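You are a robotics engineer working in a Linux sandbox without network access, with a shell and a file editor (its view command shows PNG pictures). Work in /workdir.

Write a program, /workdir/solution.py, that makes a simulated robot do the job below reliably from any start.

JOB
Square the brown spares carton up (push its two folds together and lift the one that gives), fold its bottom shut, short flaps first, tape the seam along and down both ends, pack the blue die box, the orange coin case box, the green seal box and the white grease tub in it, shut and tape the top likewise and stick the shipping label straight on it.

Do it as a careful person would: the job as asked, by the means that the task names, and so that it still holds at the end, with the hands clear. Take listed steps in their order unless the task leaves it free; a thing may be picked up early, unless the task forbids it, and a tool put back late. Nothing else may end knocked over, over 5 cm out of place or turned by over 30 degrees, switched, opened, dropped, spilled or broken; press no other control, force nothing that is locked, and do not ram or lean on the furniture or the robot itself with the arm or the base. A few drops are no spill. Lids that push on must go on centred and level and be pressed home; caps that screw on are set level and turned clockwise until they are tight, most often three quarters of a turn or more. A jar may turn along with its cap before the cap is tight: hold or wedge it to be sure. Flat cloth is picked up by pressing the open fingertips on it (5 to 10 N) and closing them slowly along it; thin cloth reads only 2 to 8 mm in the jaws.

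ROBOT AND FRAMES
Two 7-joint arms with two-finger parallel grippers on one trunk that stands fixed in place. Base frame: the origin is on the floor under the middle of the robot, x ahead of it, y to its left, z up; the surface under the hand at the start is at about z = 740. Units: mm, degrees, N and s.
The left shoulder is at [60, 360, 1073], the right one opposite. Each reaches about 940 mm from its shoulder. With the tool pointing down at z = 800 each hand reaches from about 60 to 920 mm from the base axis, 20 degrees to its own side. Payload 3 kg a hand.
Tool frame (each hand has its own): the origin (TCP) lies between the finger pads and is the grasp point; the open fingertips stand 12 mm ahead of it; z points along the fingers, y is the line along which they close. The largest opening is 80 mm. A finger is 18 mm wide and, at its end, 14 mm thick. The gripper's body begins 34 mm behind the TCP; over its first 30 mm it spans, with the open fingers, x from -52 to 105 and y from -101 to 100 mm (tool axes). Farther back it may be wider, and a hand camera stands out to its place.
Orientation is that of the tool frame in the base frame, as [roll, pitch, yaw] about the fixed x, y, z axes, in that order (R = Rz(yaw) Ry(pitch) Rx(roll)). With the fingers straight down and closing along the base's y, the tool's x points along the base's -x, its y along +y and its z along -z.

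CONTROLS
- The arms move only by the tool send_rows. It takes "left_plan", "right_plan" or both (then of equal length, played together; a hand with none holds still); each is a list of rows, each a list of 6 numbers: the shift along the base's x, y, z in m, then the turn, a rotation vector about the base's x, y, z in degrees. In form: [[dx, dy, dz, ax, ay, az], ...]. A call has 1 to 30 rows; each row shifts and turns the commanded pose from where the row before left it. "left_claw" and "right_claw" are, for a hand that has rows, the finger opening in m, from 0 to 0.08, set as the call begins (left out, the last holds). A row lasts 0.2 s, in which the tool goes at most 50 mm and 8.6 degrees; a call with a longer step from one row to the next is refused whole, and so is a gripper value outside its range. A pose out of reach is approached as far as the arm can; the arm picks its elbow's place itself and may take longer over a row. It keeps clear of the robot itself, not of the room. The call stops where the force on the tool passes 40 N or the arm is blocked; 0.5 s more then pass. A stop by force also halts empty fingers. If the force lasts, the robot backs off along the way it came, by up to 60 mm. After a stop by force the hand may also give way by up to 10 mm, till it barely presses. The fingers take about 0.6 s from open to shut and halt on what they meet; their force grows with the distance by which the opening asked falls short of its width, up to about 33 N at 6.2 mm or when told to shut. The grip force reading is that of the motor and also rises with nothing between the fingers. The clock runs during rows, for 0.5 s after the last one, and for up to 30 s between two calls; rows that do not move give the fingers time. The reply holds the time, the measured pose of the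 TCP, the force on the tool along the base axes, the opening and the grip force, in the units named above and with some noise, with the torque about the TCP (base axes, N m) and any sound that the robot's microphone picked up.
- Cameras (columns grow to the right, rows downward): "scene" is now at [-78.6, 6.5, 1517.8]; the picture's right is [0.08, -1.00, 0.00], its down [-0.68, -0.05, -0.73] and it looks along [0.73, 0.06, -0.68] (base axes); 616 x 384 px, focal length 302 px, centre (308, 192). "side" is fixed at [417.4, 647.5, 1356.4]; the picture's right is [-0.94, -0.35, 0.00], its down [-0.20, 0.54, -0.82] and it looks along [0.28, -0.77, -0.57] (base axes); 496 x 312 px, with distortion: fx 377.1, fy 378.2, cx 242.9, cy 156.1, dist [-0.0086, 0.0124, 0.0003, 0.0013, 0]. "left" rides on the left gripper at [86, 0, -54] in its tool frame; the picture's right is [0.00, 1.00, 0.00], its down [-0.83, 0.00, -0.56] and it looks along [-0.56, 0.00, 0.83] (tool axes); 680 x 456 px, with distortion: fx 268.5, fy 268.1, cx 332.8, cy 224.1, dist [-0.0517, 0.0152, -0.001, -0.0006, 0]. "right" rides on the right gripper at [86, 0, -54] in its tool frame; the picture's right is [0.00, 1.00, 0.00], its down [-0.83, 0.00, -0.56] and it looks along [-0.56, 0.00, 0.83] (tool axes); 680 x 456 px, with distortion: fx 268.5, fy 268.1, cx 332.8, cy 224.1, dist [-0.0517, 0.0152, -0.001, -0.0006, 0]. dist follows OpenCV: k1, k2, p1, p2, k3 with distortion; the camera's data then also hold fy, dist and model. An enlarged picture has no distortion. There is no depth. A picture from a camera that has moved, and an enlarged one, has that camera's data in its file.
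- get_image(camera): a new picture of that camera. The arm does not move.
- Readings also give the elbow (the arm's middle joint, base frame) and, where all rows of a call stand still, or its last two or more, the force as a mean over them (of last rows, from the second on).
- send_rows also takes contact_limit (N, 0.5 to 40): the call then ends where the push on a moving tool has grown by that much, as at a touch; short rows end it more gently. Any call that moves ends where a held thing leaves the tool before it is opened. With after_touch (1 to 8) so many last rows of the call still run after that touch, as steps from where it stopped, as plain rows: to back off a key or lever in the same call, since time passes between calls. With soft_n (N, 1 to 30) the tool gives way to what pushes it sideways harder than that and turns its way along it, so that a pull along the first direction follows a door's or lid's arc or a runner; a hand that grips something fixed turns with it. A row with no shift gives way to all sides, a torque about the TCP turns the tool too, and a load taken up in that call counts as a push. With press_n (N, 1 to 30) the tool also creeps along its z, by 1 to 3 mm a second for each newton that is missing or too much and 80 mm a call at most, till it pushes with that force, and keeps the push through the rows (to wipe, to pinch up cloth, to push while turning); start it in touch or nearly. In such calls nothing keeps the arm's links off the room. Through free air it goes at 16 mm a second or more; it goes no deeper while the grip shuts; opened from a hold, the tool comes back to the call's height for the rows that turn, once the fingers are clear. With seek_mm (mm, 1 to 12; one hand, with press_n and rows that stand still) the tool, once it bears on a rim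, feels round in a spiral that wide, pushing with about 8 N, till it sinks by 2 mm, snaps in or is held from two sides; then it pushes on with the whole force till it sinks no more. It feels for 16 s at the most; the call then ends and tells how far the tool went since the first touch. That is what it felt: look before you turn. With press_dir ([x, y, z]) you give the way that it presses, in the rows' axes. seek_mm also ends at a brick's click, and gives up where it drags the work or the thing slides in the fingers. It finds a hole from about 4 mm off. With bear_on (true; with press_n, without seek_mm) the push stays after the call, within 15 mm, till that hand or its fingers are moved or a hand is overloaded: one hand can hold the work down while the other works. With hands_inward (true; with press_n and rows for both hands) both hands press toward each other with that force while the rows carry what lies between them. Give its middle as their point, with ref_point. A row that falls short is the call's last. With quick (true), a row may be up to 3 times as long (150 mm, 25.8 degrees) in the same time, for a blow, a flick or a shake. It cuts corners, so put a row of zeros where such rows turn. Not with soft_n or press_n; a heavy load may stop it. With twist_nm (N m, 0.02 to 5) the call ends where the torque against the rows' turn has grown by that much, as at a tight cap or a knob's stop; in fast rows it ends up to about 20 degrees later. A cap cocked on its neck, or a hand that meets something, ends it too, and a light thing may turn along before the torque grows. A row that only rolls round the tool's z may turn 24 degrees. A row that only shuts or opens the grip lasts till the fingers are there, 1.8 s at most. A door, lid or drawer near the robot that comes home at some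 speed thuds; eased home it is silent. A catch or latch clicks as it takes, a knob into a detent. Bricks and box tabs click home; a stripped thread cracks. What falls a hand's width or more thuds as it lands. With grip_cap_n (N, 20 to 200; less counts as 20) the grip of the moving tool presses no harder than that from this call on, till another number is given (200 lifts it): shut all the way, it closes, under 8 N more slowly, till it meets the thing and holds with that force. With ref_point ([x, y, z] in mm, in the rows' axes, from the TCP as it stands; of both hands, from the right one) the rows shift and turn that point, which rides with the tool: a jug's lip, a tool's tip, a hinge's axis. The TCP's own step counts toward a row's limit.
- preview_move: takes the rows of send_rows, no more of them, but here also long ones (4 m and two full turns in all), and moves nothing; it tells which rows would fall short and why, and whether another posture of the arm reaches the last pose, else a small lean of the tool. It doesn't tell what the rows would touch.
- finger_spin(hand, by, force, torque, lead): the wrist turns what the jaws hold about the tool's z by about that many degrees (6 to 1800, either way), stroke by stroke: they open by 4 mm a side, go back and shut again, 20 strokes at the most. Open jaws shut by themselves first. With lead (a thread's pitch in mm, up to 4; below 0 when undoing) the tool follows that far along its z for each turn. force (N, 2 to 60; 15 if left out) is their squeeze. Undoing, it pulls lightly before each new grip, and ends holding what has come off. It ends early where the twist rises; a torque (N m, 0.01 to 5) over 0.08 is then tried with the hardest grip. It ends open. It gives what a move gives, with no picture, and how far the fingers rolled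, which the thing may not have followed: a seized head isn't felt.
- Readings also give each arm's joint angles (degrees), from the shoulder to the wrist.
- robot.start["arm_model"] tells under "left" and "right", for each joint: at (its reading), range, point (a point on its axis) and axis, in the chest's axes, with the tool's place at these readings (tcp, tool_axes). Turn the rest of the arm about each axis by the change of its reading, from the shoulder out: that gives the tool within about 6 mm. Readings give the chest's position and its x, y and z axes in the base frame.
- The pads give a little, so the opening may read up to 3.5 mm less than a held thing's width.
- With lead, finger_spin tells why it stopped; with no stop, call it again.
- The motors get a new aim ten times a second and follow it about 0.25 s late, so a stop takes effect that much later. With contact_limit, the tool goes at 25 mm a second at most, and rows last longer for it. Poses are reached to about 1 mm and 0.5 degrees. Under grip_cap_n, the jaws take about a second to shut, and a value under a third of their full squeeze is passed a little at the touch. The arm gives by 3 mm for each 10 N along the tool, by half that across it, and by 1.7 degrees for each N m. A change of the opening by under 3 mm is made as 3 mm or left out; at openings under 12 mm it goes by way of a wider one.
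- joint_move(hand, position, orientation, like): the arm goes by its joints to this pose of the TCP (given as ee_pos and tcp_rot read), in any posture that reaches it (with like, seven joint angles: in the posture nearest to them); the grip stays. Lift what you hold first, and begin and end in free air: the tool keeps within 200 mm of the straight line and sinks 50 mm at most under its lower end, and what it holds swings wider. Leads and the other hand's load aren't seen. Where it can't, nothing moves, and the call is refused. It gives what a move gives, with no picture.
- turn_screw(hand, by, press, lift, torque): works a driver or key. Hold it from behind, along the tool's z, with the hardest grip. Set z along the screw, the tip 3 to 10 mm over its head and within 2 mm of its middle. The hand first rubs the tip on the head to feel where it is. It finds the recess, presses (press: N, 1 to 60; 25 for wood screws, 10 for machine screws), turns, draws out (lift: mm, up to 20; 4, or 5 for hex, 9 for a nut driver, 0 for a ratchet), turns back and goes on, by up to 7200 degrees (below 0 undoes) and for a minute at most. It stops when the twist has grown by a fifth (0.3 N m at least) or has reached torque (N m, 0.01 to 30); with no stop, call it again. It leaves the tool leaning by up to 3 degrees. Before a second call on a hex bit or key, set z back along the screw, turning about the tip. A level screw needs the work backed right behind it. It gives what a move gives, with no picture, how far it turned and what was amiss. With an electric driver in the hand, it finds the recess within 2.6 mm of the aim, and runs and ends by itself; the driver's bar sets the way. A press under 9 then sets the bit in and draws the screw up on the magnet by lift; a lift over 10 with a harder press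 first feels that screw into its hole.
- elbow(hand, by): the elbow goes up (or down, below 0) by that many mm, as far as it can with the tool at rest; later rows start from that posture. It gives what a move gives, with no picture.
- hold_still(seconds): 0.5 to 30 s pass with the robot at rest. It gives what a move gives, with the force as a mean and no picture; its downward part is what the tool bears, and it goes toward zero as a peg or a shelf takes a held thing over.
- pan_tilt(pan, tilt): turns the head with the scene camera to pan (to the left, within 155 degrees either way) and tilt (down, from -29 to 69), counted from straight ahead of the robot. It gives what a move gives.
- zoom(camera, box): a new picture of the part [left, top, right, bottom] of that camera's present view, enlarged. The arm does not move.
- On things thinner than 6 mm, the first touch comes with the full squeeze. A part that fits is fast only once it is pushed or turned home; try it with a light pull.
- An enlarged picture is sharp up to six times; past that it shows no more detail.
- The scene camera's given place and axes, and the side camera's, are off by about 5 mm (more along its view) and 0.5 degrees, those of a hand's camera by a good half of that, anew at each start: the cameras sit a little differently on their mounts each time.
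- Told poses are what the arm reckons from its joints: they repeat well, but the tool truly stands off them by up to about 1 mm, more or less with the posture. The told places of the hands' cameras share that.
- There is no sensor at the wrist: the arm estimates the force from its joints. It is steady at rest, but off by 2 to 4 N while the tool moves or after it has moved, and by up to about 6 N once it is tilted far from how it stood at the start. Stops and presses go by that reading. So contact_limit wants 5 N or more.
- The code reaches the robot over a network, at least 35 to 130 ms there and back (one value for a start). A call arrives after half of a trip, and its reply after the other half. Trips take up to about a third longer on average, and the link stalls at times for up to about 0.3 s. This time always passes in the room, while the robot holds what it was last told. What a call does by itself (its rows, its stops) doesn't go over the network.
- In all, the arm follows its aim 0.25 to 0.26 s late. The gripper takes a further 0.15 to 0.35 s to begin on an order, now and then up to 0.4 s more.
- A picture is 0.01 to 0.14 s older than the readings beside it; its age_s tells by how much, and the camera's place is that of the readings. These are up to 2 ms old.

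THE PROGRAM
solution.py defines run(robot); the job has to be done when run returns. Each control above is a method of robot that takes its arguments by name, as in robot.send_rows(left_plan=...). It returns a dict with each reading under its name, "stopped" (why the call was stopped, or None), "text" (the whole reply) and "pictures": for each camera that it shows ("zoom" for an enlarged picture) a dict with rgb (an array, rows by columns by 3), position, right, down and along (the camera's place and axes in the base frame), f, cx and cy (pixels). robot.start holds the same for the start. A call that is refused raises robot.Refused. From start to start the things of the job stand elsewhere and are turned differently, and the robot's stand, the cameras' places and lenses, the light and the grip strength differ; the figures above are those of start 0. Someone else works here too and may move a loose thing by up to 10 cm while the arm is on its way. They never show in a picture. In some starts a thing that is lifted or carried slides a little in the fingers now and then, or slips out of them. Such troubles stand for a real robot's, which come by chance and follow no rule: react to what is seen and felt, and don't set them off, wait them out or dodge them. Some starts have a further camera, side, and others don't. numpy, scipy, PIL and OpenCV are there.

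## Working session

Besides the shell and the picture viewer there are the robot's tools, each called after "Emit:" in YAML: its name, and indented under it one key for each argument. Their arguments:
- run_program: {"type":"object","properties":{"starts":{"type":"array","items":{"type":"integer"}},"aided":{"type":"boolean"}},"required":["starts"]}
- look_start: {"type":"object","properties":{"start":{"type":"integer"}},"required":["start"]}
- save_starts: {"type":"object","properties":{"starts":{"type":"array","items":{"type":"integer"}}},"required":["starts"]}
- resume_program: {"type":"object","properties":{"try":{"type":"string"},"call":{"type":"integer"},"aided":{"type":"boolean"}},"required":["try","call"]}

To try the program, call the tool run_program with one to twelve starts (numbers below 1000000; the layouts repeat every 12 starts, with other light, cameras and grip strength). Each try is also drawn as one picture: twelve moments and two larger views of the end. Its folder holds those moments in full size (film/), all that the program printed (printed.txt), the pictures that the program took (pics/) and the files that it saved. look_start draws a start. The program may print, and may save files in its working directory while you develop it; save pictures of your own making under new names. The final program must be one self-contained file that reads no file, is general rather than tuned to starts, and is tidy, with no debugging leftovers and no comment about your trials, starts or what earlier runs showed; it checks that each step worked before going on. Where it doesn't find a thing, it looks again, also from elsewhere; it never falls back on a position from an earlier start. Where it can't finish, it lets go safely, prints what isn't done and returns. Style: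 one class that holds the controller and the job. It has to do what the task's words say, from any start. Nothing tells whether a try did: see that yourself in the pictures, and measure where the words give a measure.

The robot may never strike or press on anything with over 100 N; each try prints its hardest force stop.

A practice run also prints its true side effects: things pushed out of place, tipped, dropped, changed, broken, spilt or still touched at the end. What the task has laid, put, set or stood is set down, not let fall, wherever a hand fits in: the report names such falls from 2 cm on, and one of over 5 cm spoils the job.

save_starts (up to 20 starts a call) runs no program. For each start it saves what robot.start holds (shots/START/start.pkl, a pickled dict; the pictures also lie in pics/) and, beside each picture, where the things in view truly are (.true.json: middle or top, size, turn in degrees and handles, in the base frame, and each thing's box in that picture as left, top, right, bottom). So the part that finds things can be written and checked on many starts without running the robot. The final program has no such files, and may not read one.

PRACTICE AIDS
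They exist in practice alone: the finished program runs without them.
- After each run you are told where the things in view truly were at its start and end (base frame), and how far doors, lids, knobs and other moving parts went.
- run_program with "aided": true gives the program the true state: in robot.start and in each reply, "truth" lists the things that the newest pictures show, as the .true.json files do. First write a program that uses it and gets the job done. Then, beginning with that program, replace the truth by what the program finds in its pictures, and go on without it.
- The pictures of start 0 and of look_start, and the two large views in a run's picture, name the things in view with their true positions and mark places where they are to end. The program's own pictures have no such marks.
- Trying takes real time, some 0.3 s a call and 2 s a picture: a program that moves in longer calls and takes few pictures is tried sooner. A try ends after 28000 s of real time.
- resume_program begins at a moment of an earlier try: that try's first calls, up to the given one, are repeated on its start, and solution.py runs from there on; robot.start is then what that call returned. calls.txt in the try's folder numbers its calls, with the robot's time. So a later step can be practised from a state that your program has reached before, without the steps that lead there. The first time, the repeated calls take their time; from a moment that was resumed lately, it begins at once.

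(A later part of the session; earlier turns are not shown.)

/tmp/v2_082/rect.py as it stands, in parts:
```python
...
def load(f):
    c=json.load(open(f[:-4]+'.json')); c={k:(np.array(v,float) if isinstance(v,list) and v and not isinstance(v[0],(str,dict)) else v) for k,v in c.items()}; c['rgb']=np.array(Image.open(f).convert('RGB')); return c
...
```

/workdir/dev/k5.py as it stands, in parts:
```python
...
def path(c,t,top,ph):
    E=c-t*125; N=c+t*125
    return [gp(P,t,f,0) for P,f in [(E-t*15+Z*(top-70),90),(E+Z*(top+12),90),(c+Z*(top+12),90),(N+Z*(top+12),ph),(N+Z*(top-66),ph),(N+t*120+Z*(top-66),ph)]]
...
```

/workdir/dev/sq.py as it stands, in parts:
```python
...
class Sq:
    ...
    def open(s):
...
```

Emit:
run_program:
  starts: [93,94,95,96,97,98,99,100,101,102,103,104]

```text
start 93: the program ran to its end; ended at 845 s after 370 calls; force stops 0; side effects: none; picture: runs/094_start93/film.png
truly, at the start (base frame, mm): brown spares carton middle [759.0, -205.0, 742.0], turned -120.0 degrees; blue die box middle [634.0, 34.0, 760.0], turned -90.0 degrees; brown spares carton inside top [720.0, -182.0, 818.0], turned -120.0 degrees; orange coin case box middle [723.0, 165.0, 757.0], turned 104.0 degrees; green seal box middle [621.0, 201.0, 752.0], turned 89.0 degrees; white grease tub middle [714.0, 0.0, 759.0], turned -78.0 degrees; shipping label middle [844.0, 46.0, 815.0], turned -56.0 degrees; brown spares carton back bottom flap middle [606.0, -289.0, 751.0], turned to 0.0 degrees (shut 90.0, open 0.0); brown spares carton back wall middle [683.0, -334.0, 751.0], turned to 178.0 degrees (shut 90.0, open 0.0); brown spares carton right wall middle [665.0, -365.0, 744.0], turned to 2.0 degrees (shut 90.0, open 0.0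); brown spares carton front bottom flap middle [682.0, -160.0, 742.0], turned to 0.0 degrees (shut 90.0, open 0.0); label feeder middle [865.0, 61.0, 777.0], turned -56.0 degrees; brown spares carton left bottom flap middle [703.0, -132.0, 748.0], turned to 0.0 degrees (shut 90.0, open 0.0); brown spares carton back top flap middle [760.0, -379.0, 751.0], turned to 0.0 degrees (shut 90.0, open 0.0); brown spares carton left wall middle [776.0, -175.0, 748.0], turned to 2.0 degrees (shut 90.0, open 0.0); brown spares carton front top flap middle [835.0, -250.0, 742.0], turned to 0.0 degrees (shut 90.0, open 0.0)
truly, at the end (base frame, mm): brown spares carton middle [611.0, -287.0, 792.0], turned 166.0 degrees; brown spares carton inside top [630.0, -212.0, 748.0], turned 166.0 degrees; orange coin case box middle [634.0, -193.0, 761.0], turned 75.0 degrees; white grease tub middle [617.0, -258.0, 806.0], turned 162.0 degrees; shipping label middle [632.0, -180.0, 845.0], turned -104.0 degrees; brown spares carton front top flap middle [620.0, -250.0, 843.0], turned to 90.2 degrees (shut 90.0, open 0.0); brown spares carton right top flap middle [556.0, -192.0, 839.0], turned to 89.9 degrees (shut 90.0, open 0.0); brown spares carton left top flap middle [698.0, -231.0, 839.0], turned to 90.5 degrees (shut 90.0, open 0.0); brown spares carton back top flap middle [633.0, -173.0, 843.0], turned to 90.2 degrees (shut 90.0, open 0.0); brown spares carton right wall middle [519.0, -184.0, 792.0], turned to 87.5 degrees (shut 90.0, open 0.0); brown spares carton front bottom flap middle [620.0, -250.0, 742.0], turned to 90.0 degrees (shut 90.0, open 0.0); red tape gun middle [801.0, -514.0, 769.0], turned 23.0 degrees; brown spares carton left wall middle [735.0, -239.0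, 792.0], turned to 87.5 degrees (shut 90.0, open 0.0)
truly, parts that move: brown spares carton back bottom flap turns from 90 (shut) to 0 (open) degrees: 0 at the start, 0 to 90.3 on the way, 90 at the end; brown spares carton back wall turns from 90 (shut) to 0 (open) degrees: 178 at the start, 46.2 to 178 on the way, 92.5 at the end; brown spares carton right wall turns from 90 (shut) to 0 (open) degrees: 2 at the start, 2 to 133.8 on the way, 87.5 at the end; brown spares carton front bottom flap turns from 90 (shut) to 0 (open) degrees: 0 at the start, 0 to 90.3 on the way, 90 at the end; brown spares carton left bottom flap turns from 90 (shut) to 0 (open) degrees: 0 at the start, 0 to 150.3 on the way, 89.7 at the end; brown spares carton back top flap turns from 90 (shut) to 0 (open) degrees: 0 at the start, -128.4 to 90.3 on the way, 90.2 at the end; brown spares carton left wall turns from 90 (shut) to 0 (open) degrees: 2 at the start, 2 to 133.8 on the way, 87.5 at the end; brown spares carton front top flap turns from 90 (shut) to 0 (open) degrees: 0 at the start, -131.6 to 90.3 on the way, 90.2 at the end

start 94: the program ran to its end; ended at 950 s after 405 calls; force stops 0; side effects: none; picture: runs/094_start94/film.png
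truly, at the start (base frame, mm): brown spares carton middle [695.0, -227.0, 742.0], turned -97.0 degrees; blue die box middle [727.0, 30.0, 760.0], turned -90.0 degrees; brown spares carton inside top [650.0, -221.0, 818.0], turned -97.0 degrees; orange coin case box middle [689.0, 180.0, 757.0], turned -11.0 degrees; green seal box middle [884.0, 160.0, 752.0], turned -2.0 degrees; white grease tub middle [891.0, -87.0, 759.0], turned 101.0 degrees; shipping label middle [855.0, 35.0, 815.0], turned -98.0 degrees; brown spares carton back bottom flap middle [588.0, -365.0, 751.0], turned to 0.0 degrees (shut 90.0, open 0.0); brown spares carton front bottom flap middle [606.0, -216.0, 742.0], turned to 0.0 degrees (shut 90.0, open 0.0); brown spares carton left bottom flap middle [615.0, -181.0, 748.0], turned to 0.0 degrees (shut 90.0, open 0.0); brown spares carton back wall middle [676.0, -376.0, 751.0], turned to 178.0 degrees (shut 90.0, open 0.0); brown spares carton left wall middle [699.0, -192.0, 748.0], turned to 2.0 degrees (shut 90.0, open 0.0); brown spares carton back top flap middle [764.0, -386.0, 751.0], turned to 0.0 degrees (shut 90.0, open 0.0); brown spares carton front top flap middle [783.0, -238.0, 742.0], turned to 0.0 degrees (shut 90.0, open 0.0); brown spares carton left top flap middle [783.0, -202.0, 748.0], turned to 0.0 degrees (shut 90.0, open 0.0)
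truly, at the end (base frame, mm): brown spares carton middle [612.0, -288.0, 792.0], turned 167.0 degrees; blue die box middle [619.0, -257.0, 765.0], turned -13.0 degrees; brown spares carton inside top [629.0, -213.0, 748.0], turned 167.0 degrees; orange coin case box middle [631.0, -192.0, 761.0], turned -103.0 degrees; green seal box middle [632.0, -189.0, 791.0], turned 77.0 degrees; white grease tub middle [619.0, -257.0, 804.0], turned -92.0 degrees; shipping label middle [630.0, -178.0, 845.0], turned -103.0 degrees; brown spares carton front top flap middle [621.0, -251.0, 843.0], turned to 90.2 degrees (shut 90.0, open 0.0); brown spares carton right top flap middle [555.0, -194.0, 839.0], turned to 90.2 degrees (shut 90.0, open 0.0); brown spares carton left top flap middle [698.0, -231.0, 839.0], turned to 90.0 degrees (shut 90.0, open 0.0); brown spares carton back top flap middle [632.0, -174.0, 843.0], turned to 90.2 degrees (shut 90.0, open 0.0); red tape gun middle [755.0, -593.0, 769.0], turned 18.0 degrees; brown spares carton right wall middle [517.0, -187.0, 792.0], turned to 87.5 degrees (shut 90.0, open 0.0); brown spares carton front bottom flap middle [621.0, -251.0, 742.0], turned to 90.0 degrees (shut 90.0, open 0.0); brown spares carton left wall middle [735.0, -238.0, 792.0], turned to 87.5 degrees (shut 90.0, open 0.0)
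truly, parts that move: brown spares carton back bottom flap turns from 90 (shut) to 0 (open) degrees: 0 at the start, -0.1 to 90.3 on the way, 90 at the end; brown spares carton front bottom flap turns from 90 (shut) to 0 (open) degrees: 0 at the start, 0 to 90.3 on the way, 90 at the end; brown spares carton left bottom flap turns from 90 (shut) to 0 (open) degrees: 0 at the start, 0 to 151.5 on the way, 89.7 at the end; brown spares carton back wall turns from 90 (shut) to 0 (open) degrees: 178 at the start, 46.2 to 178 on the way, 92.5 at the end; brown spares carton left wall turns from 90 (shut) to 0 (open) degrees: 2 at the start, 2 to 133.8 on the way, 87.5 at the end; brown spares carton back top flap turns from 90 (shut) to 0 (open) degrees: 0 at the start, -127.7 to 90.3 on the way, 90.2 at the end; brown spares carton front top flap turns from 90 (shut) to 0 (open) degrees: 0 at the start, -129.7 to 90.3 on the way, 90.2 at the end; brown spares carton left top flap turns from 90 (shut) to 0 (open) degrees: 0 at the start, 0 to 153.7 on the way, 90 at the end

start 95: the program ran to its end; ended at 858 s after 383 calls; force stops 0; side effects: none; picture: runs/094_start95/film.png
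truly, at the start (base frame, mm): brown spares carton middle [719.0, -156.0, 742.0], turned -82.0 degrees; blue die box middle [618.0, 262.0, 760.0], turned -143.0 degrees; brown spares carton inside top [674.0, -162.0, 818.0], turned -82.0 degrees; orange coin case box middle [718.0, 218.0, 757.0], turned -74.0 degrees; green seal box middle [616.0, 46.0, 752.0], turned -59.0 degrees; white grease tub middle [720.0, 54.0, 759.0], turned 172.0 degrees; shipping label middle [867.0, 69.0, 815.0], turned -63.0 degrees; brown spares carton back bottom flap middle [651.0, -317.0, 751.0], turned to 0.0 degrees (shut 90.0, open 0.0); brown spares carton front bottom flap middle [631.0, -168.0, 742.0], turned to 0.0 degrees (shut 90.0, open 0.0); brown spares carton left bottom flap middle [630.0, -133.0, 748.0], turned to 0.0 degrees (shut 90.0, open 0.0); brown spares carton back wall middle [739.0, -305.0, 751.0], turned to 178.0 degrees (shut 90.0, open 0.0); brown spares carton left wall middle [714.0, -121.0, 748.0], turned to 2.0 degrees (shut 90.0, open 0.0); brown spares carton back top flap middle [827.0, -293.0, 751.0], turned to 0.0 degrees (shut 90.0, open 0.0); brown spares carton left top flap middle [798.0, -110.0, 748.0], turned to 0.0 degrees (shut 90.0, open 0.0); brown spares carton front top flap middle [807.0, -144.0, 742.0], turned to 0.0 degrees (shut 90.0, open 0.0)
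truly, at the end (base frame, mm): brown spares carton middle [613.0, -289.0, 792.0], turned 168.0 degrees; blue die box middle [619.0, -256.0, 765.0], turned 168.0 degrees; brown spares carton inside top [629.0, -214.0, 748.0], turned 168.0 degrees; orange coin case box middle [630.0, -193.0, 761.0], turned -102.0 degrees; green seal box middle [631.0, -184.0, 791.0], turned -102.0 degrees; white grease tub middle [620.0, -255.0, 804.0], turned 174.0 degrees; shipping label middle [632.0, -179.0, 845.0], turned -100.0 degrees; brown spares carton front top flap middle [621.0, -251.0, 843.0], turned to 90.2 degrees (shut 90.0, open 0.0); brown spares carton right top flap middle [554.0, -196.0, 839.0], turned to 89.9 degrees (shut 90.0, open 0.0); brown spares carton left top flap middle [698.0, -230.0, 838.0], turned to 91.3 degrees (shut 90.0, open 0.0); brown spares carton back top flap middle [631.0, -174.0, 843.0], turned to 90.2 degrees (shut 90.0, open 0.0); brown spares carton right wall middle [517.0, -190.0, 792.0], turned to 87.5 degrees (shut 90.0, open 0.0); brown spares carton front bottom flap middle [621.0, -251.0, 742.0], turned to 90.0 degrees (shut 90.0, open 0.0); red tape gun middle [803.0, -504.0, 769.0], turned 34.0 degrees; brown spares carton left wall middle [735.0, -236.0, 792.0], turned to 87.5 degrees (shut 90.0, open 0.0)
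truly, parts that move: brown spares carton back bottom flap turns from 90 (shut) to 0 (open) degrees: 0 at the start, 0 to 90.4 on the way, 90 at the end; brown spares carton front bottom flap turns from 90 (shut) to 0 (open) degrees: 0 at the start, -0.1 to 90.3 on the way, 90 at the end; brown spares carton left bottom flap turns from 90 (shut) to 0 (open) degrees: 0 at the start, 0 to 149.3 on the way, 89.7 at the end; brown spares carton back wall turns from 90 (shut) to 0 (open) degrees: 178 at the start, 46.2 to 178 on the way, 92.5 at the end; brown spares carton left wall turns from 90 (shut) to 0 (open) degrees: 2 at the start, 2 to 133.8 on the way, 87.5 at the end; brown spares carton back top flap turns from 90 (shut) to 0 (open) degrees: 0 at the start, -128.1 to 90.3 on the way, 90.2 at the end; brown spares carton left top flap turns from 90 (shut) to 0 (open) degrees: 0 at the start, 0 to 156.1 on the way, 91.3 at the end; brown spares carton front top flap turns from 90 (shut) to 0 (open) degrees: 0 at the start, -131.1 to 90.3 on the way, 90.2 at the end

start 96: the program ran to its end; ended at 812 s after 350 calls; force stops 0; side effects: none; picture: runs/094_start96/film.png
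truly, at the start (base frame, mm): brown spares carton middle [731.0, -161.0, 742.0], turned -105.0 degrees; blue die box middle [618.0, 131.0, 760.0], turned -73.0 degrees; brown spares carton inside top [688.0, -149.0, 818.0], turned -105.0 degrees; orange coin case box middle [624.0, 32.0, 757.0], turned -41.0 degrees; green seal box middle [724.0, 100.0, 752.0], turned -23.0 degrees; white grease tub middle [645.0, 223.0, 759.0], turned 169.0 degrees; shipping label middle [839.0, 260.0, 815.0], turned -95.0 degrees; brown spares carton back bottom flap middle [607.0, -283.0, 751.0], turned to 0.0 degrees (shut 90.0, open 0.0); brown spares carton right bottom flap middle [602.0, -318.0, 744.0], turned to -0.0 degrees (shut 90.0, open 0.0); brown spares carton back wall middle [693.0, -306.0, 751.0], turned to 178.0 degrees (shut 90.0, open 0.0); brown spares carton right wall middle [684.0, -340.0, 744.0], turned to 2.0 degrees (shut 90.0, open 0.0); brown spares carton front bottom flap middle [645.0, -138.0, 742.0], turned to 0.0 degrees (shut 90.0, open 0.0); brown spares carton left bottom flap middle [658.0, -105.0, 748.0], turned to 0.0 degrees (shut 90.0, open 0.0); label feeder middle [865.0, 257.0, 777.0], turned -95.0 degrees; brown spares carton back top flap middle [779.0, -328.0, 751.0], turned to 0.0 degrees (shut 90.0, open 0.0); brown spares carton left wall middle [740.0, -127.0, 748.0], turned to 2.0 degrees (shut 90.0, open 0.0)
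truly, at the end (base frame, mm): brown spares carton middle [634.0, -183.0, 792.0], turned 168.0 degrees; blue die box middle [640.0, -152.0, 765.0], turned -12.0 degrees; brown spares carton inside top [649.0, -108.0, 748.0], turned 168.0 degrees; orange coin case box middle [651.0, -88.0, 761.0], turned -102.0 degrees; green seal box middle [653.0, -83.0, 791.0], turned -102.0 degrees; white grease tub middle [641.0, -153.0, 804.0], turned 170.0 degrees; shipping label middle [652.0, -71.0, 845.0], turned -100.0 degrees; brown spares carton back top flap middle [651.0, -69.0, 843.0], turned to 90.2 degrees (shut 90.0, open 0.0); brown spares carton front top flap middle [642.0, -146.0, 843.0], turned to 90.2 degrees (shut 90.0, open 0.0); brown spares carton right top flap middle [574.0, -91.0, 839.0], turned to 89.9 degrees (shut 90.0, open 0.0); brown spares carton back wall middle [659.0, -32.0, 792.0], turned to 92.5 degrees (shut 90.0, open 0.0)
truly, parts that move: brown spares carton back bottom flap turns from 90 (shut) to 0 (open) degrees: 0 at the start, 0 to 90.3 on the way, 90 at the end; brown spares carton right bottom flap turns from 90 (shut) to 0 (open) degrees: -0 at the start, -0 to 159 on the way, 89.7 at the end; brown spares carton back wall turns from 90 (shut) to 0 (open) degrees: 178 at the start, 45.8 to 178 on the way, 92.5 at the end; brown spares carton right wall turns from 90 (shut) to 0 (open) degrees: 2 at the start, 2 to 134.2 on the way, 87.5 at the end; brown spares carton front bottom flap turns from 90 (shut) to 0 (open) degrees: 0 at the start, -0.1 to 90.3 on the way, 90 at the end; brown spares carton left bottom flap turns from 90 (shut) to 0 (open) degrees: 0 at the start, 0 to 148.5 on the way, 89.7 at the end; brown spares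 carton back top flap turns from 90 (shut) to 0 (open) degrees: 0 at the start, -129.6 to 90.3 on the way, 90.2 at the end; brown spares carton left wall turns from 90 (shut) to 0 (open) degrees: 2 at the start, 2 to 134.2 on the way, 87.5 at the end

start 97: the program ran to its end; ended at 906 s after 381 calls; force stops 0; side effects: none; picture: runs/094_start97/film.png
truly, at the start (base frame, mm): brown spares carton middle [779.0, -288.0, 742.0], turned -108.0 degrees; blue die box middle [766.0, -56.0, 760.0], turned -111.0 degrees; brown spares carton inside top [737.0, -274.0, 818.0], turned -108.0 degrees; orange coin case box middle [800.0, 133.0, 757.0], turned 7.0 degrees; green seal box middle [689.0, 45.0, 752.0], turned 58.0 degrees; white grease tub middle [849.0, -109.0, 759.0], turned 0.0 degrees; shipping label middle [891.0, 54.0, 815.0], turned -94.0 degrees; brown spares carton back bottom flap middle [648.0, -402.0, 751.0], turned to 0.0 degrees (shut 90.0, open 0.0); label feeder middle [917.0, 52.0, 777.0], turned -94.0 degrees; brown spares carton back wall middle [732.0, -430.0, 751.0], turned to 178.0 degrees (shut 90.0, open 0.0); brown spares carton front bottom flap middle [695.0, -260.0, 742.0], turned to 0.0 degrees (shut 90.0, open 0.0); brown spares carton left bottom flap middle [710.0, -228.0, 748.0], turned to 0.0 degrees (shut 90.0, open 0.0); brown spares carton left wall middle [791.0, -254.0, 748.0], turned to 2.0 degrees (shut 90.0, open 0.0); brown spares carton back top flap middle [817.0, -458.0, 751.0], turned to 0.0 degrees (shut 90.0, open 0.0)
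truly, at the end (base frame, mm): brown spares carton middle [666.0, -289.0, 792.0], turned 168.0 degrees; blue die box middle [672.0, -259.0, 765.0], turned -13.0 degrees; brown spares carton inside top [683.0, -214.0, 748.0], turned 168.0 degrees; orange coin case box middle [684.0, -192.0, 761.0], turned 78.0 degrees; green seal box middle [685.0, -190.0, 791.0], turned 78.0 degrees; white grease tub middle [673.0, -258.0, 804.0], turned -103.0 degrees; shipping label middle [682.0, -181.0, 845.0], turned -101.0 degrees; brown spares carton front top flap middle [674.0, -252.0, 843.0], turned to 90.2 degrees (shut 90.0, open 0.0); brown spares carton right top flap middle [608.0, -196.0, 839.0], turned to 89.9 degrees (shut 90.0, open 0.0); brown spares carton right wall middle [571.0, -189.0, 792.0], turned to 87.5 degrees (shut 90.0, open 0.0); brown spares carton left top flap middle [751.0, -231.0, 838.0], turned to 91.1 degrees (shut 90.0, open 0.0); brown spares carton back top flap middle [685.0, -175.0, 843.0], turned to 90.2 degrees (shut 90.0, open 0.0); brown spares carton front bottom flap middle [675.0, -252.0, 742.0], turned to 90.0 degrees (shut 90.0, open 0.0)
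truly, parts that move: brown spares carton back bottom flap turns from 90 (shut) to 0 (open) degrees: 0 at the start, -0.3 to 90.3 on the way, 90 at the end; brown spares carton back wall turns from 90 (shut) to 0 (open) degrees: 178 at the start, 45 to 178 on the way, 92.5 at the end; brown spares carton front bottom flap turns from 90 (shut) to 0 (open) degrees: 0 at the start, 0 to 90.3 on the way, 90 at the end; brown spares carton left bottom flap turns from 90 (shut) to 0 (open) degrees: 0 at the start, 0 to 149.5 on the way, 89.7 at the end; brown spares carton left wall turns from 90 (shut) to 0 (open) degrees: 2 at the start, 2 to 135 on the way, 87.5 at the end; brown spares carton back top flap turns from 90 (shut) to 0 (open) degrees: 0 at the start, -128.7 to 90.3 on the way, 90.2 at the end; brown spares carton front top flap turns from 90 (shut) to 0 (open) degrees: 0 at the start, -130.6 to 90.3 on the way, 90.2 at the end; brown spares carton left top flap turns from 90 (shut) to 0 (open) degrees: 0 at the start, 0 to 155.7 on the way, 91.1 at the end

start 98: the program ran to its end; ended at 964 s after 437 calls; force stops 0; side effects: none; picture: runs/094_start98/film.png
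truly, at the start (base frame, mm): blue die box middle [649.0, 120.0, 760.0], turned 111.0 degrees; brown spares carton inside top [701.0, -272.0, 818.0], turned -77.0 degrees; orange coin case box middle [741.0, 237.0, 757.0], turned 103.0 degrees; green seal box middle [744.0, -64.0, 752.0], turned -52.0 degrees; white grease tub middle [729.0, 45.0, 759.0], turned -98.0 degrees; shipping label middle [870.0, 94.0, 815.0], turned -67.0 degrees; brown spares carton left bottom flap middle [654.0, -247.0, 748.0], turned to 0.0 degrees (shut 90.0, open 0.0); brown spares carton front bottom flap middle [658.0, -282.0, 742.0], turned to 0.0 degrees (shut 90.0, open 0.0); brown spares carton left wall middle [737.0, -228.0, 748.0], turned to 2.0 degrees (shut 90.0, open 0.0); brown spares carton back bottom flap middle [691.0, -428.0, 751.0], turned to 0.0 degrees (shut 90.0, open 0.0); brown spares carton right bottom flap middle [702.0, -461.0, 744.0], turned to -0.0 degrees (shut 90.0, open 0.0); brown spares carton left top flap middle [820.0, -209.0, 748.0], turned to 0.0 degrees (shut 90.0, open 0.0); brown spares carton back wall middle [777.0, -408.0, 751.0], turned to 178.0 degrees (shut 90.0, open 0.0); brown spares carton front top flap middle [831.0, -243.0, 742.0], turned to 0.0 degrees (shut 90.0, open 0.0)
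truly, at the end (base frame, mm): brown spares carton middle [610.0, -289.0, 792.0], turned 168.0 degrees; blue die box middle [616.0, -256.0, 765.0], turned 168.0 degrees; brown spares carton inside top [626.0, -213.0, 748.0], turned 168.0 degrees; orange coin case box middle [627.0, -192.0, 761.0], turned 78.0 degrees; green seal box middle [624.0, -184.0, 791.0], turned 89.0 degrees; white grease tub middle [616.0, -255.0, 804.0], turned -91.0 degrees; shipping label middle [625.0, -178.0, 845.0], turned -101.0 degrees; brown spares carton front top flap middle [618.0, -251.0, 843.0], turned to 90.2 degrees (shut 90.0, open 0.0); brown spares carton right top flap middle [551.0, -196.0, 839.0], turned to 89.9 degrees (shut 90.0, open 0.0); brown spares carton left top flap middle [695.0, -230.0, 838.0], turned to 91.7 degrees (shut 90.0, open 0.0); brown spares carton back top flap middle [628.0, -174.0, 843.0], turned to 90.2 degrees (shut 90.0, open 0.0); brown spares carton right wall middle [514.0, -189.0, 792.0], turned to 87.5 degrees (shut 90.0, open 0.0); brown spares carton front bottom flap middle [618.0, -251.0, 742.0], turned to 90.0 degrees (shut 90.0, open 0.0); brown spares carton left wall middle [732.0, -236.0, 792.0], turned to 87.5 degrees (shut 90.0, open 0.0)
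truly, parts that move: brown spares carton left bottom flap turns from 90 (shut) to 0 (open) degrees: 0 at the start, 0 to 149.6 on the way, 89.7 at the end; brown spares carton front bottom flap turns from 90 (shut) to 0 (open) degrees: 0 at the start, -0.1 to 90.3 on the way, 90 at the end; brown spares carton left wall turns from 90 (shut) to 0 (open) degrees: 2 at the start, 2 to 134.6 on the way, 87.5 at the end; brown spares carton back bottom flap turns from 90 (shut) to 0 (open) degrees: 0 at the start, 0 to 90.3 on the way, 90 at the end; brown spares carton right bottom flap turns from 90 (shut) to 0 (open) degrees: -0 at the start, -0 to 159.3 on the way, 89.7 at the end; brown spares carton left top flap turns from 90 (shut) to 0 (open) degrees: 0 at the start, 0 to 156.6 on the way, 91.7 at the end; brown spares carton back wall turns from 90 (shut) to 0 (open) degrees: 178 at the start, 45.4 to 178 on the way, 92.5 at the end; brown spares carton front top flap turns from 90 (shut) to 0 (open) degrees: 0 at the start, -131.3 to 90.3 on the way, 90.2 at the end

start 99: the program ran to its end; ended at 879 s after 374 calls; force stops 0; side effects: none; picture: runs/094_start99/film.png
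truly, at the start (base frame, mm): brown spares carton middle [774.0, -256.0, 742.0], turned -112.0 degrees; blue die box middle [672.0, 71.0, 760.0], turned 82.0 degrees; brown spares carton inside top [732.0, -240.0, 818.0], turned -112.0 degrees; orange coin case box middle [763.0, 204.0, 757.0], turned -12.0 degrees; green seal box middle [591.0, 237.0, 752.0], turned 98.0 degrees; white grease tub middle [649.0, -78.0, 759.0], turned 80.0 degrees; shipping label middle [856.0, -19.0, 815.0], turned -70.0 degrees; brown spares carton back bottom flap middle [636.0, -363.0, 751.0], turned to 0.0 degrees (shut 90.0, open 0.0); brown spares carton right bottom flap middle [627.0, -397.0, 744.0], turned to -0.0 degrees (shut 90.0, open 0.0); brown spares carton back wall middle [719.0, -395.0, 751.0], turned to 178.0 degrees (shut 90.0, open 0.0); brown spares carton front bottom flap middle [691.0, -223.0, 742.0], turned to 0.0 degrees (shut 90.0, open 0.0); brown spares carton left bottom flap middle [708.0, -192.0, 748.0], turned to 0.0 degrees (shut 90.0, open 0.0); brown spares carton back top flap middle [801.0, -428.0, 751.0], turned to 0.0 degrees (shut 90.0, open 0.0); brown spares carton left wall middle [787.0, -223.0, 748.0], turned to 2.0 degrees (shut 90.0, open 0.0); brown spares carton front top flap middle [856.0, -289.0, 742.0], turned to 0.0 degrees (shut 90.0, open 0.0); brown spares carton left top flap middle [866.0, -255.0, 748.0], turned to 0.0 degrees (shut 90.0, open 0.0)
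truly, at the end (base frame, mm): brown spares carton middle [612.0, -287.0, 792.0], turned 167.0 degrees; blue die box middle [618.0, -256.0, 765.0], turned -12.0 degrees; brown spares carton inside top [629.0, -212.0, 748.0], turned 167.0 degrees; orange coin case box middle [631.0, -192.0, 761.0], turned 77.0 degrees; green seal box middle [632.0, -188.0, 791.0], turned 77.0 degrees; white grease tub middle [619.0, -256.0, 804.0], turned -23.0 degrees; shipping label middle [629.0, -179.0, 845.0], turned -102.0 degrees; brown spares carton front top flap middle [621.0, -250.0, 843.0], turned to 90.2 degrees (shut 90.0, open 0.0); brown spares carton right top flap middle [554.0, -194.0, 839.0], turned to 89.9 degrees (shut 90.0, open 0.0); brown spares carton left top flap middle [697.0, -229.0, 839.0], turned to 90.6 degrees (shut 90.0, open 0.0); brown spares carton back top flap middle [631.0, -173.0, 843.0], turned to 90.2 degrees (shut 90.0, open 0.0); brown spares carton right wall middle [517.0, -187.0, 792.0], turned to 87.5 degrees (shut 90.0, open 0.0); brown spares carton front bottom flap middle [621.0, -250.0, 742.0], turned to 90.0 degrees (shut 90.0, open 0.0); brown spares carton left wall middle [735.0, -236.0, 792.0], turned to 87.5 degrees (shut 90.0, open 0.0)
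truly, parts that move: brown spares carton back bottom flap turns from 90 (shut) to 0 (open) degrees: 0 at the start, 0 to 90.3 on the way, 90 at the end; brown spares carton right bottom flap turns from 90 (shut) to 0 (open) degrees: -0 at the start, -0 to 159 on the way, 89.7 at the end; brown spares carton back wall turns from 90 (shut) to 0 (open) degrees: 178 at the start, 46.5 to 178 on the way, 92.5 at the end; brown spares carton front bottom flap turns from 90 (shut) to 0 (open) degrees: 0 at the start, 0 to 90.3 on the way, 90 at the end; brown spares carton left bottom flap turns from 90 (shut) to 0 (open) degrees: 0 at the start, 0 to 150.8 on the way, 89.7 at the end; brown spares carton back top flap turns from 90 (shut) to 0 (open) degrees: 0 at the start, -130.2 to 90.3 on the way, 90.2 at the end; brown spares carton left wall turns from 90 (shut) to 0 (open) degrees: 2 at the start, 2 to 133.5 on the way, 87.5 at the end; brown spares carton front top flap turns from 90 (shut) to 0 (open) degrees: 0 at the start, -129.6 to 90.3 on the way, 90.2 at the end

start 100: the program ran to its end; ended at 1086 s after 462 calls; force stops 0; side effects: none; picture: runs/094_start100/film.png
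truly, at the start (base frame, mm): brown spares carton middle [740.0, -195.0, 742.0], turned -90.0 degrees; blue die box middle [602.0, -34.0, 760.0], turned -86.0 degrees; brown spares carton inside top [695.0, -195.0, 818.0], turned -90.0 degrees; orange coin case box middle [739.0, 206.0, 757.0], turned -27.0 degrees; green seal box middle [602.0, 131.0, 752.0], turned 76.0 degrees; white grease tub middle [848.0, -49.0, 759.0], turned -10.0 degrees; shipping label middle [845.0, 90.0, 815.0], turned -90.0 degrees; brown spares carton back bottom flap middle [651.0, -345.0, 751.0], turned to 0.0 degrees (shut 90.0, open 0.0); brown spares carton front bottom flap middle [651.0, -195.0, 742.0], turned to 0.0 degrees (shut 90.0, open 0.0); brown spares carton left bottom flap middle [655.0, -160.0, 748.0], turned to 0.0 degrees (shut 90.0, open 0.0); brown spares carton back wall middle [740.0, -345.0, 751.0], turned to 178.0 degrees (shut 90.0, open 0.0); brown spares carton left wall middle [740.0, -160.0, 748.0], turned to 2.0 degrees (shut 90.0, open 0.0); brown spares carton back top flap middle [829.0, -345.0, 751.0], turned to 0.0 degrees (shut 90.0, open 0.0); brown spares carton front top flap middle [829.0, -195.0, 742.0], turned to 0.0 degrees (shut 90.0, open 0.0); brown spares carton left top flap middle [825.0, -160.0, 748.0], turned to 0.0 degrees (shut 90.0, open 0.0); red tape gun middle [754.0, -606.0, 769.0], turned 10.0 degrees
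truly, at the end (base frame, mm): brown spares carton middle [614.0, -288.0, 792.0], turned 168.0 degrees; blue die box middle [619.0, -258.0, 763.0], turned -12.0 degrees; brown spares carton inside top [630.0, -213.0, 748.0], turned 168.0 degrees; orange coin case box middle [633.0, -191.0, 761.0], turned -103.0 degrees; green seal box middle [633.0, -187.0, 791.0], turned 77.0 degrees; white grease tub middle [622.0, -260.0, 802.0], turned -5.0 degrees; shipping label middle [630.0, -180.0, 845.0], turned -102.0 degrees; brown spares carton front top flap middle [622.0, -251.0, 843.0], turned to 90.2 degrees (shut 90.0, open 0.0); brown spares carton right top flap middle [555.0, -195.0, 839.0], turned to 89.9 degrees (shut 90.0, open 0.0); brown spares carton left top flap middle [699.0, -229.0, 838.0], turned to 92.5 degrees (shut 90.0, open 0.0); brown spares carton back top flap middle [632.0, -174.0, 843.0], turned to 90.2 degrees (shut 90.0, open 0.0); brown spares carton right wall middle [518.0, -188.0, 792.0], turned to 87.5 degrees (shut 90.0, open 0.0); red tape gun middle [758.0, -606.0, 769.0], turned 11.0 degrees; brown spares carton front bottom flap middle [622.0, -251.0, 742.0], turned to 90.0 degrees (shut 90.0, open 0.0); brown spares carton left wall middle [736.0, -236.0, 792.0], turned to 87.5 degrees (shut 90.0, open 0.0)
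truly, parts that move: brown spares carton back bottom flap turns from 90 (shut) to 0 (open) degrees: 0 at the start, 0 to 90.3 on the way, 90 at the end; brown spares carton front bottom flap turns from 90 (shut) to 0 (open) degrees: 0 at the start, -0.1 to 90.3 on the way, 90 at the end; brown spares carton left bottom flap turns from 90 (shut) to 0 (open) degrees: 0 at the start, 0 to 151.2 on the way, 89.7 at the end; brown spares carton back wall turns from 90 (shut) to 0 (open) degrees: 178 at the start, 46.7 to 178 on the way, 92.5 at the end; brown spares carton left wall turns from 90 (shut) to 0 (open) degrees: 2 at the start, 2 to 133.3 on the way, 87.5 at the end; brown spares carton back top flap turns from 90 (shut) to 0 (open) degrees: 0 at the start, -129.8 to 90.3 on the way, 90.2 at the end; brown spares carton front top flap turns from 90 (shut) to 0 (open) degrees: 0 at the start, -130.6 to 90.4 on the way, 90.2 at the end; brown spares carton left top flap turns from 90 (shut) to 0 (open) degrees: 0 at the start, 0 to 157.9 on the way, 92.5 at the end

start 101: the program ran to its end; ended at 858 s after 362 calls; force stops 0; side effects: none; picture: runs/094_start101/film.png
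truly, at the start (base frame, mm): brown spares carton middle [687.0, -273.0, 742.0], turned -91.0 degrees; blue die box middle [637.0, -22.0, 760.0], turned 30.0 degrees; brown spares carton inside top [643.0, -273.0, 818.0], turned -91.0 degrees; orange coin case box middle [785.0, 179.0, 757.0], turned -136.0 degrees; green seal box middle [742.0, 63.0, 752.0], turned 88.0 degrees; white grease tub middle [761.0, -83.0, 759.0], turned -122.0 degrees; shipping label middle [873.0, -28.0, 815.0], turned -108.0 degrees; brown spares carton front bottom flap middle [599.0, -272.0, 742.0], turned to 0.0 degrees (shut 90.0, open 0.0); brown spares carton left bottom flap middle [603.0, -237.0, 748.0], turned to 0.0 degrees (shut 90.0, open 0.0); brown spares carton back bottom flap middle [597.0, -422.0, 751.0], turned to 0.0 degrees (shut 90.0, open 0.0); brown spares carton right bottom flap middle [600.0, -457.0, 744.0], turned to -0.0 degrees (shut 90.0, open 0.0); brown spares carton left wall middle [688.0, -238.0, 748.0], turned to 2.0 degrees (shut 90.0, open 0.0); brown spares carton back wall middle [686.0, -423.0, 751.0], turned to 178.0 degrees (shut 90.0, open 0.0); label feeder middle [898.0, -36.0, 777.0], turned -108.0 degrees; brown spares carton left top flap middle [773.0, -239.0, 748.0], turned to 0.0 degrees (shut 90.0, open 0.0); brown spares carton front top flap middle [776.0, -274.0, 742.0], turned to 0.0 degrees (shut 90.0, open 0.0)
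truly, at the end (base frame, mm): brown spares carton middle [612.0, -287.0, 792.0], turned 167.0 degrees; blue die box middle [619.0, -257.0, 765.0], turned -13.0 degrees; brown spares carton inside top [629.0, -212.0, 748.0], turned 167.0 degrees; orange coin case box middle [633.0, -191.0, 761.0], turned -102.0 degrees; green seal box middle [634.0, -186.0, 791.0], turned 78.0 degrees; white grease tub middle [620.0, -256.0, 804.0], turned 46.0 degrees; shipping label middle [633.0, -176.0, 845.0], turned -102.0 degrees; brown spares carton front top flap middle [621.0, -250.0, 843.0], turned to 90.2 degrees (shut 90.0, open 0.0); brown spares carton right top flap middle [555.0, -193.0, 839.0], turned to 89.9 degrees (shut 90.0, open 0.0); brown spares carton left top flap middle [698.0, -229.0, 838.0], turned to 91.4 degrees (shut 90.0, open 0.0); red tape gun middle [738.0, -607.0, 769.0], turned 11.0 degrees; brown spares carton back top flap middle [632.0, -173.0, 843.0], turned to 90.2 degrees (shut 90.0, open 0.0); brown spares carton right wall middle [517.0, -186.0, 792.0], turned to 87.5 degrees (shut 90.0, open 0.0); brown spares carton front bottom flap middle [621.0, -250.0, 742.0], turned to 90.0 degrees (shut 90.0, open 0.0); brown spares carton left wall middle [735.0, -236.0, 792.0], turned to 87.5 degrees (shut 90.0, open 0.0)
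truly, parts that move: brown spares carton front bottom flap turns from 90 (shut) to 0 (open) degrees: 0 at the start, -0.1 to 90.3 on the way, 90 at the end; brown spares carton left bottom flap turns from 90 (shut) to 0 (open) degrees: 0 at the start, 0 to 150.4 on the way, 89.7 at the end; brown spares carton back bottom flap turns from 90 (shut) to 0 (open) degrees: 0 at the start, 0 to 90.3 on the way, 90 at the end; brown spares carton right bottom flap turns from 90 (shut) to 0 (open) degrees: -0 at the start, -0 to 156.7 on the way, 89.7 at the end; brown spares carton left wall turns from 90 (shut) to 0 (open) degrees: 2 at the start, 2 to 134.1 on the way, 87.5 at the end; brown spares carton back wall turns from 90 (shut) to 0 (open) degrees: 178 at the start, 45.9 to 178 on the way, 92.5 at the end; brown spares carton left top flap turns from 90 (shut) to 0 (open) degrees: 0 at the start, 0 to 156.2 on the way, 91.4 at the end; brown spares carton front top flap turns from 90 (shut) to 0 (open) degrees: 0 at the start, -130.2 to 90.4 on the way, 90.2 at the end

start 102: the program ran to its end; ended at 974 s after 434 calls; force stops 0; side effects: none; picture: runs/094_start102/film.png
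truly, at the start (base frame, mm): brown spares carton middle [740.0, -195.0, 742.0], turned -90.0 degrees; blue die box middle [631.0, 43.0, 760.0], turned 98.0 degrees; brown spares carton inside top [695.0, -195.0, 818.0], turned -90.0 degrees; orange coin case box middle [756.0, 55.0, 757.0], turned -59.0 degrees; green seal box middle [618.0, 190.0, 752.0], turned 16.0 degrees; white grease tub middle [783.0, -30.0, 759.0], turned 105.0 degrees; shipping label middle [845.0, 90.0, 815.0], turned -90.0 degrees; brown spares carton back bottom flap middle [651.0, -345.0, 751.0], turned to 0.0 degrees (shut 90.0, open 0.0); brown spares carton front bottom flap middle [651.0, -195.0, 742.0], turned to 0.0 degrees (shut 90.0, open 0.0); brown spares carton left bottom flap middle [655.0, -160.0, 748.0], turned to 0.0 degrees (shut 90.0, open 0.0); brown spares carton back wall middle [740.0, -345.0, 751.0], turned to 178.0 degrees (shut 90.0, open 0.0); brown spares carton left wall middle [740.0, -160.0, 748.0], turned to 2.0 degrees (shut 90.0, open 0.0); brown spares carton back top flap middle [829.0, -345.0, 751.0], turned to 0.0 degrees (shut 90.0, open 0.0); brown spares carton front top flap middle [829.0, -195.0, 742.0], turned to 0.0 degrees (shut 90.0, open 0.0); brown spares carton left top flap middle [825.0, -160.0, 748.0], turned to 0.0 degrees (shut 90.0, open 0.0); red tape gun middle [754.0, -606.0, 769.0], turned 10.0 degrees
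truly, at the end (base frame, mm): brown spares carton middle [615.0, -289.0, 792.0], turned 167.0 degrees; blue die box middle [621.0, -257.0, 765.0], turned 166.0 degrees; orange coin case box middle [635.0, -193.0, 761.0], turned -104.0 degrees; green seal box middle [636.0, -187.0, 791.0], turned 77.0 degrees; white grease tub middle [624.0, -256.0, 804.0], turned 1.0 degrees; shipping label middle [634.0, -181.0, 845.0], turned -103.0 degrees; brown spares carton front top flap middle [623.0, -252.0, 843.0], turned to 90.2 degrees (shut 90.0, open 0.0); brown spares carton right top flap middle [558.0, -196.0, 839.0], turned to 89.9 degrees (shut 90.0, open 0.0); brown spares carton left top flap middle [700.0, -232.0, 839.0], turned to 90.5 degrees (shut 90.0, open 0.0); brown spares carton back top flap middle [635.0, -176.0, 843.0], turned to 90.2 degrees (shut 90.0, open 0.0); brown spares carton right wall middle [520.0, -188.0, 792.0], turned to 87.5 degrees (shut 90.0, open 0.0); red tape gun middle [756.0, -606.0, 769.0], turned 11.0 degrees; brown spares carton front bottom flap middle [623.0, -252.0, 742.0], turned to 90.0 degrees (shut 90.0, open 0.0); brown spares carton left wall middle [738.0, -239.0, 792.0], turned to 87.5 degrees (shut 90.0, open 0.0)
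truly, parts that move: brown spares carton back bottom flap turns from 90 (shut) to 0 (open) degrees: 0 at the start, -0.1 to 90.4 on the way, 90 at the end; brown spares carton front bottom flap turns from 90 (shut) to 0 (open) degrees: 0 at the start, 0 to 90.2 on the way, 90 at the end; brown spares carton left bottom flap turns from 90 (shut) to 0 (open) degrees: 0 at the start, 0 to 148.9 on the way, 89.7 at the end; brown spares carton back wall turns from 90 (shut) to 0 (open) degrees: 178 at the start, 46.3 to 178 on the way, 92.5 at the end; brown spares carton left wall turns from 90 (shut) to 0 (open) degrees: 2 at the start, 2 to 133.7 on the way, 87.5 at the end; brown spares carton back top flap turns from 90 (shut) to 0 (open) degrees: 0 at the start, -128.9 to 90.3 on the way, 90.2 at the end; brown spares carton front top flap turns from 90 (shut) to 0 (open) degrees: 0 at the start, -131.3 to 90.3 on the way, 90.2 at the end; brown spares carton left top flap turns from 90 (shut) to 0 (open) degrees: 0 at the start, 0 to 154.6 on the way, 90.5 at the end

start 103: the program ran to its end; ended at 849 s after 361 calls; force stops 0; side effects: none; picture: runs/094_start103/film.png
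truly, at the start (base frame, mm): brown spares carton middle [697.0, -230.0, 742.0], turned -100.0 degrees; blue die box middle [628.0, -48.0, 760.0], turned -16.0 degrees; brown spares carton inside top [654.0, -222.0, 818.0], turned -100.0 degrees; orange coin case box middle [638.0, 75.0, 757.0], turned -170.0 degrees; green seal box middle [721.0, 201.0, 752.0], turned 88.0 degrees; white grease tub middle [757.0, 55.0, 759.0], turned 48.0 degrees; shipping label middle [855.0, 32.0, 815.0], turned -87.0 degrees; brown spares carton front bottom flap middle [610.0, -214.0, 742.0], turned to 0.0 degrees (shut 90.0, open 0.0); brown spares carton back bottom flap middle [583.0, -361.0, 751.0], turned to 0.0 degrees (shut 90.0, open 0.0); brown spares carton left bottom flap middle [620.0, -180.0, 748.0], turned to 0.0 degrees (shut 90.0, open 0.0); brown spares carton back wall middle [671.0, -377.0, 751.0], turned to 178.0 degrees (shut 90.0, open 0.0); brown spares carton left wall middle [704.0, -195.0, 748.0], turned to 2.0 degrees (shut 90.0, open 0.0); brown spares carton front top flap middle [785.0, -245.0, 742.0], turned to 0.0 degrees (shut 90.0, open 0.0); brown spares carton left top flap middle [787.0, -210.0, 748.0], turned to 0.0 degrees (shut 90.0, open 0.0); brown spares carton back top flap middle [758.0, -393.0, 751.0], turned to 0.0 degrees (shut 90.0, open 0.0); label feeder middle [881.0, 34.0, 777.0], turned -87.0 degrees
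truly, at the end (base frame, mm): brown spares carton middle [611.0, -288.0, 792.0], turned 166.0 degrees; blue die box middle [617.0, -256.0, 765.0], turned -14.0 degrees; brown spares carton inside top [629.0, -213.0, 748.0], turned 166.0 degrees; orange coin case box middle [630.0, -191.0, 761.0], turned -103.0 degrees; green seal box middle [631.0, -188.0, 791.0], turned 77.0 degrees; white grease tub middle [619.0, -257.0, 804.0], turned 124.0 degrees; shipping label middle [629.0, -176.0, 845.0], turned -102.0 degrees; brown spares carton front top flap middle [620.0, -250.0, 843.0], turned to 90.2 degrees (shut 90.0, open 0.0); brown spares carton right top flap middle [554.0, -193.0, 839.0], turned to 90.8 degrees (shut 90.0, open 0.0); brown spares carton left top flap middle [697.0, -231.0, 838.0], turned to 91.6 degrees (shut 90.0, open 0.0); brown spares carton back top flap middle [632.0, -174.0, 843.0], turned to 90.2 degrees (shut 90.0, open 0.0); brown spares carton right wall middle [517.0, -186.0, 792.0], turned to 87.5 degrees (shut 90.0, open 0.0); brown spares carton front bottom flap middle [620.0, -250.0, 742.0], turned to 90.0 degrees (shut 90.0, open 0.0); red tape gun middle [776.0, -593.0, 769.0], turned 16.0 degrees; brown spares carton left wall middle [734.0, -238.0, 792.0], turned to 87.5 degrees (shut 90.0, open 0.0)
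truly, parts that move: brown spares carton front bottom flap turns from 90 (shut) to 0 (open) degrees: 0 at the start, 0 to 90.3 on the way, 90 at the end; brown spares carton back bottom flap turns from 90 (shut) to 0 (open) degrees: 0 at the start, 0 to 90.3 on the way, 90 at the end; brown spares carton left bottom flap turns from 90 (shut) to 0 (open) degrees: 0 at the start, 0 to 151.9 on the way, 89.7 at the end; brown spares carton back wall turns from 90 (shut) to 0 (open) degrees: 178 at the start, 45.7 to 178 on the way, 92.5 at the end; brown spares carton left wall turns from 90 (shut) to 0 (open) degrees: 2 at the start, 2 to 134.3 on the way, 87.5 at the end; brown spares carton front top flap turns from 90 (shut) to 0 (open) degrees: 0 at the start, -130.3 to 90.4 on the way, 90.2 at the end; brown spares carton left top flap turns from 90 (shut) to 0 (open) degrees: 0 at the start, 0 to 156.6 on the way, 91.6 at the end; brown spares carton back top flap turns from 90 (shut) to 0 (open) degrees: 0 at the start, -128.8 to 90.3 on the way, 90.2 at the end

start 104: the program ran to its end; ended at 899 s after 382 calls; force stops 0; side effects: none; picture: runs/094_start104/film.png
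truly, at the start (base frame, mm): brown spares carton middle [696.0, -210.0, 742.0], turned -94.0 degrees; blue die box middle [684.0, -40.0, 760.0], turned -161.0 degrees; brown spares carton inside top [651.0, -207.0, 818.0], turned -94.0 degrees; orange coin case box middle [695.0, 220.0, 757.0], turned 128.0 degrees; green seal box middle [714.0, 88.0, 752.0], turned 151.0 degrees; white grease tub middle [877.0, -55.0, 759.0], turned -67.0 degrees; shipping label middle [838.0, 151.0, 815.0], turned -87.0 degrees; brown spares carton back bottom flap middle [597.0, -354.0, 751.0], turned to 0.0 degrees (shut 90.0, open 0.0); brown spares carton front bottom flap middle [607.0, -204.0, 742.0], turned to 0.0 degrees (shut 90.0, open 0.0); brown spares carton back wall middle [685.0, -360.0, 751.0], turned to 178.0 degrees (shut 90.0, open 0.0); brown spares carton left bottom flap middle [614.0, -169.0, 748.0], turned to 0.0 degrees (shut 90.0, open 0.0); brown spares carton left wall middle [698.0, -175.0, 748.0], turned to 2.0 degrees (shut 90.0, open 0.0); brown spares carton back top flap middle [774.0, -366.0, 751.0], turned to 0.0 degrees (shut 90.0, open 0.0); brown spares carton front top flap middle [784.0, -217.0, 742.0], turned to 0.0 degrees (shut 90.0, open 0.0); brown spares carton left top flap middle [783.0, -181.0, 748.0], turned to 0.0 degrees (shut 90.0, open 0.0); red tape gun middle [758.0, -564.0, 769.0], turned -3.0 degrees
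truly, at the end (base frame, mm): brown spares carton middle [626.0, -185.0, 792.0], turned 166.0 degrees; blue die box middle [634.0, -151.0, 765.0], turned 165.0 degrees; brown spares carton inside top [645.0, -110.0, 748.0], turned 166.0 degrees; orange coin case box middle [646.0, -88.0, 761.0], turned 76.0 degrees; green seal box middle [647.0, -84.0, 791.0], turned -104.0 degrees; white grease tub middle [632.0, -152.0, 804.0], turned -67.0 degrees; shipping label middle [647.0, -76.0, 845.0], turned -104.0 degrees; red tape gun middle [759.0, -565.0, 769.0], turned -3.0 degrees; brown spares carton front top flap middle [635.0, -148.0, 843.0], turned to 90.2 degrees (shut 90.0, open 0.0); brown spares carton back top flap middle [648.0, -71.0, 843.0], turned to 90.2 degrees (shut 90.0, open 0.0); brown spares carton right top flap middle [571.0, -90.0, 839.0], turned to 89.9 degrees (shut 90.0, open 0.0); brown spares carton back wall middle [658.0, -34.0, 792.0], turned to 92.5 degrees (shut 90.0, open 0.0)
truly, parts that move: brown spares carton back bottom flap turns from 90 (shut) to 0 (open) degrees: 0 at the start, 0 to 90.3 on the way, 90 at the end; brown spares carton front bottom flap turns from 90 (shut) to 0 (open) degrees: 0 at the start, -0.1 to 90.3 on the way, 90 at the end; brown spares carton back wall turns from 90 (shut) to 0 (open) degrees: 178 at the start, 46.3 to 178 on the way, 92.5 at the end; brown spares carton left bottom flap turns from 90 (shut) to 0 (open) degrees: 0 at the start, 0 to 149.9 on the way, 89.7 at the end; brown spares carton left wall turns from 90 (shut) to 0 (open) degrees: 2 at the start, 2 to 133.7 on the way, 87.5 at the end; brown spares carton back top flap turns from 90 (shut) to 0 (open) degrees: 0 at the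 start, -128.9 to 90.3 on the way, 90.2 at the end; brown spares carton front top flap turns from 90 (shut) to 0 (open) degrees: 0 at the start, -131.2 to 90.3 on the way, 90.2 at the end; brown spares carton left top flap turns from 90 (shut) to 0 (open) degrees: 0 at the start, 0 to 156.3 on the way, 91.5 at the end
```

```bash
cd /workdir; for d in runs/094_start*; do echo "$d: $(wc -c < $d/printed.txt) $(head -c 200 $d/printed.txt) | $(grep -ci 'left the tool' $d/calls.txt)"; done; head -5 runs/094_start100/calls.txt; ls runs/094_start100/film; ls /tmp/*.py | head -50
```

```text
runs/094_start100: 0  | 0
runs/094_start101: 0  | 0
runs/094_start102: 0  | 0
runs/094_start103: 0  | 0
runs/094_start104: 0  | 0
runs/094_start93: 0  | 0
runs/094_start94: 0  | 0
runs/094_start95: 0  | 0
runs/094_start96: 0  | 0
runs/094_start97: 0  | 0
runs/094_start98: 0  | 0
runs/094_start99: 0  | 0
1 2.2 s send_rows
2 2.3 s get_image
3 2.5 s get_image
4 2.7 s get_image
5 3.0 s get_image
00_0s.png
01_41s.png
02_69s.png
03_126s.png
04_191s.png
05_273s.png
06_339s.png
07_468s.png
08_651s.png
09_854s.png
10_949s.png
11_1086s.png
/tmp/a.py
/tmp/e.py
/tmp/final_088.py
/tmp/final_094.py
/tmp/h2.py
/tmp/h3.py
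/tmp/hh.py
/tmp/l73.py
/tmp/oe.py
/tmp/p.py
/tmp/t.py
/tmp/t1.py
```

```bash
cd /workdir; cat > /tmp/tp.py <<'E'
import sys,glob,json,os,numpy as np
from PIL import Image, ImageDraw
run=sys.argv[1]; ds=sorted(glob.glob(f'/workdir/runs/{run}_start*'),key=lambda d:int(d.split('start')[1]))
ds=ds[int(sys.argv[2]):int(sys.argv[3])]
W,H=300,220
im=Image.new('RGB',(W*5,H*len(ds)))
for r,d in enumerate(ds):
    fs=sorted(glob.glob(d+'/pics/*_right.json')); cs=[json.load(open(f)) for f in fs]
    far=[i for i,c in enumerate(cs) if c['along'][0]<-0.3 and c['position'][0]>780 and -260<c['position'][1]<-130 and c['position'][2]<1120 and i and cs[i-1]['along'][0]>0.6]
    sel=[]
    for lo,hi in ((1030,1120),(930,1030)):
        k=[i for i in far if lo<cs[i]['position'][2]<=hi]
        sel+=[k[-1]-1,k[-1]] if k else [None,None]
    sel.append(len(fs)-1)
    for c,i in enumerate(sel):
        if i is None: continue
        a=Image.open(fs[i][:-5]+'.png').crop((90,40,620,430)).resize((W,H)); ImageDraw.Draw(a).text((3,3),d.split('_')[1]+' '+os.path.basename(fs[i])[:3],fill=(255,255,0)); im.paste(a,(W*c,H*r))
if os.path.exists('/tmp/m.png'): os.remove('/tmp/m.png')
im.save('/tmp/m.png')
E
python3 /tmp/tp.py 094 0 6
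```

```text
(no output)
```

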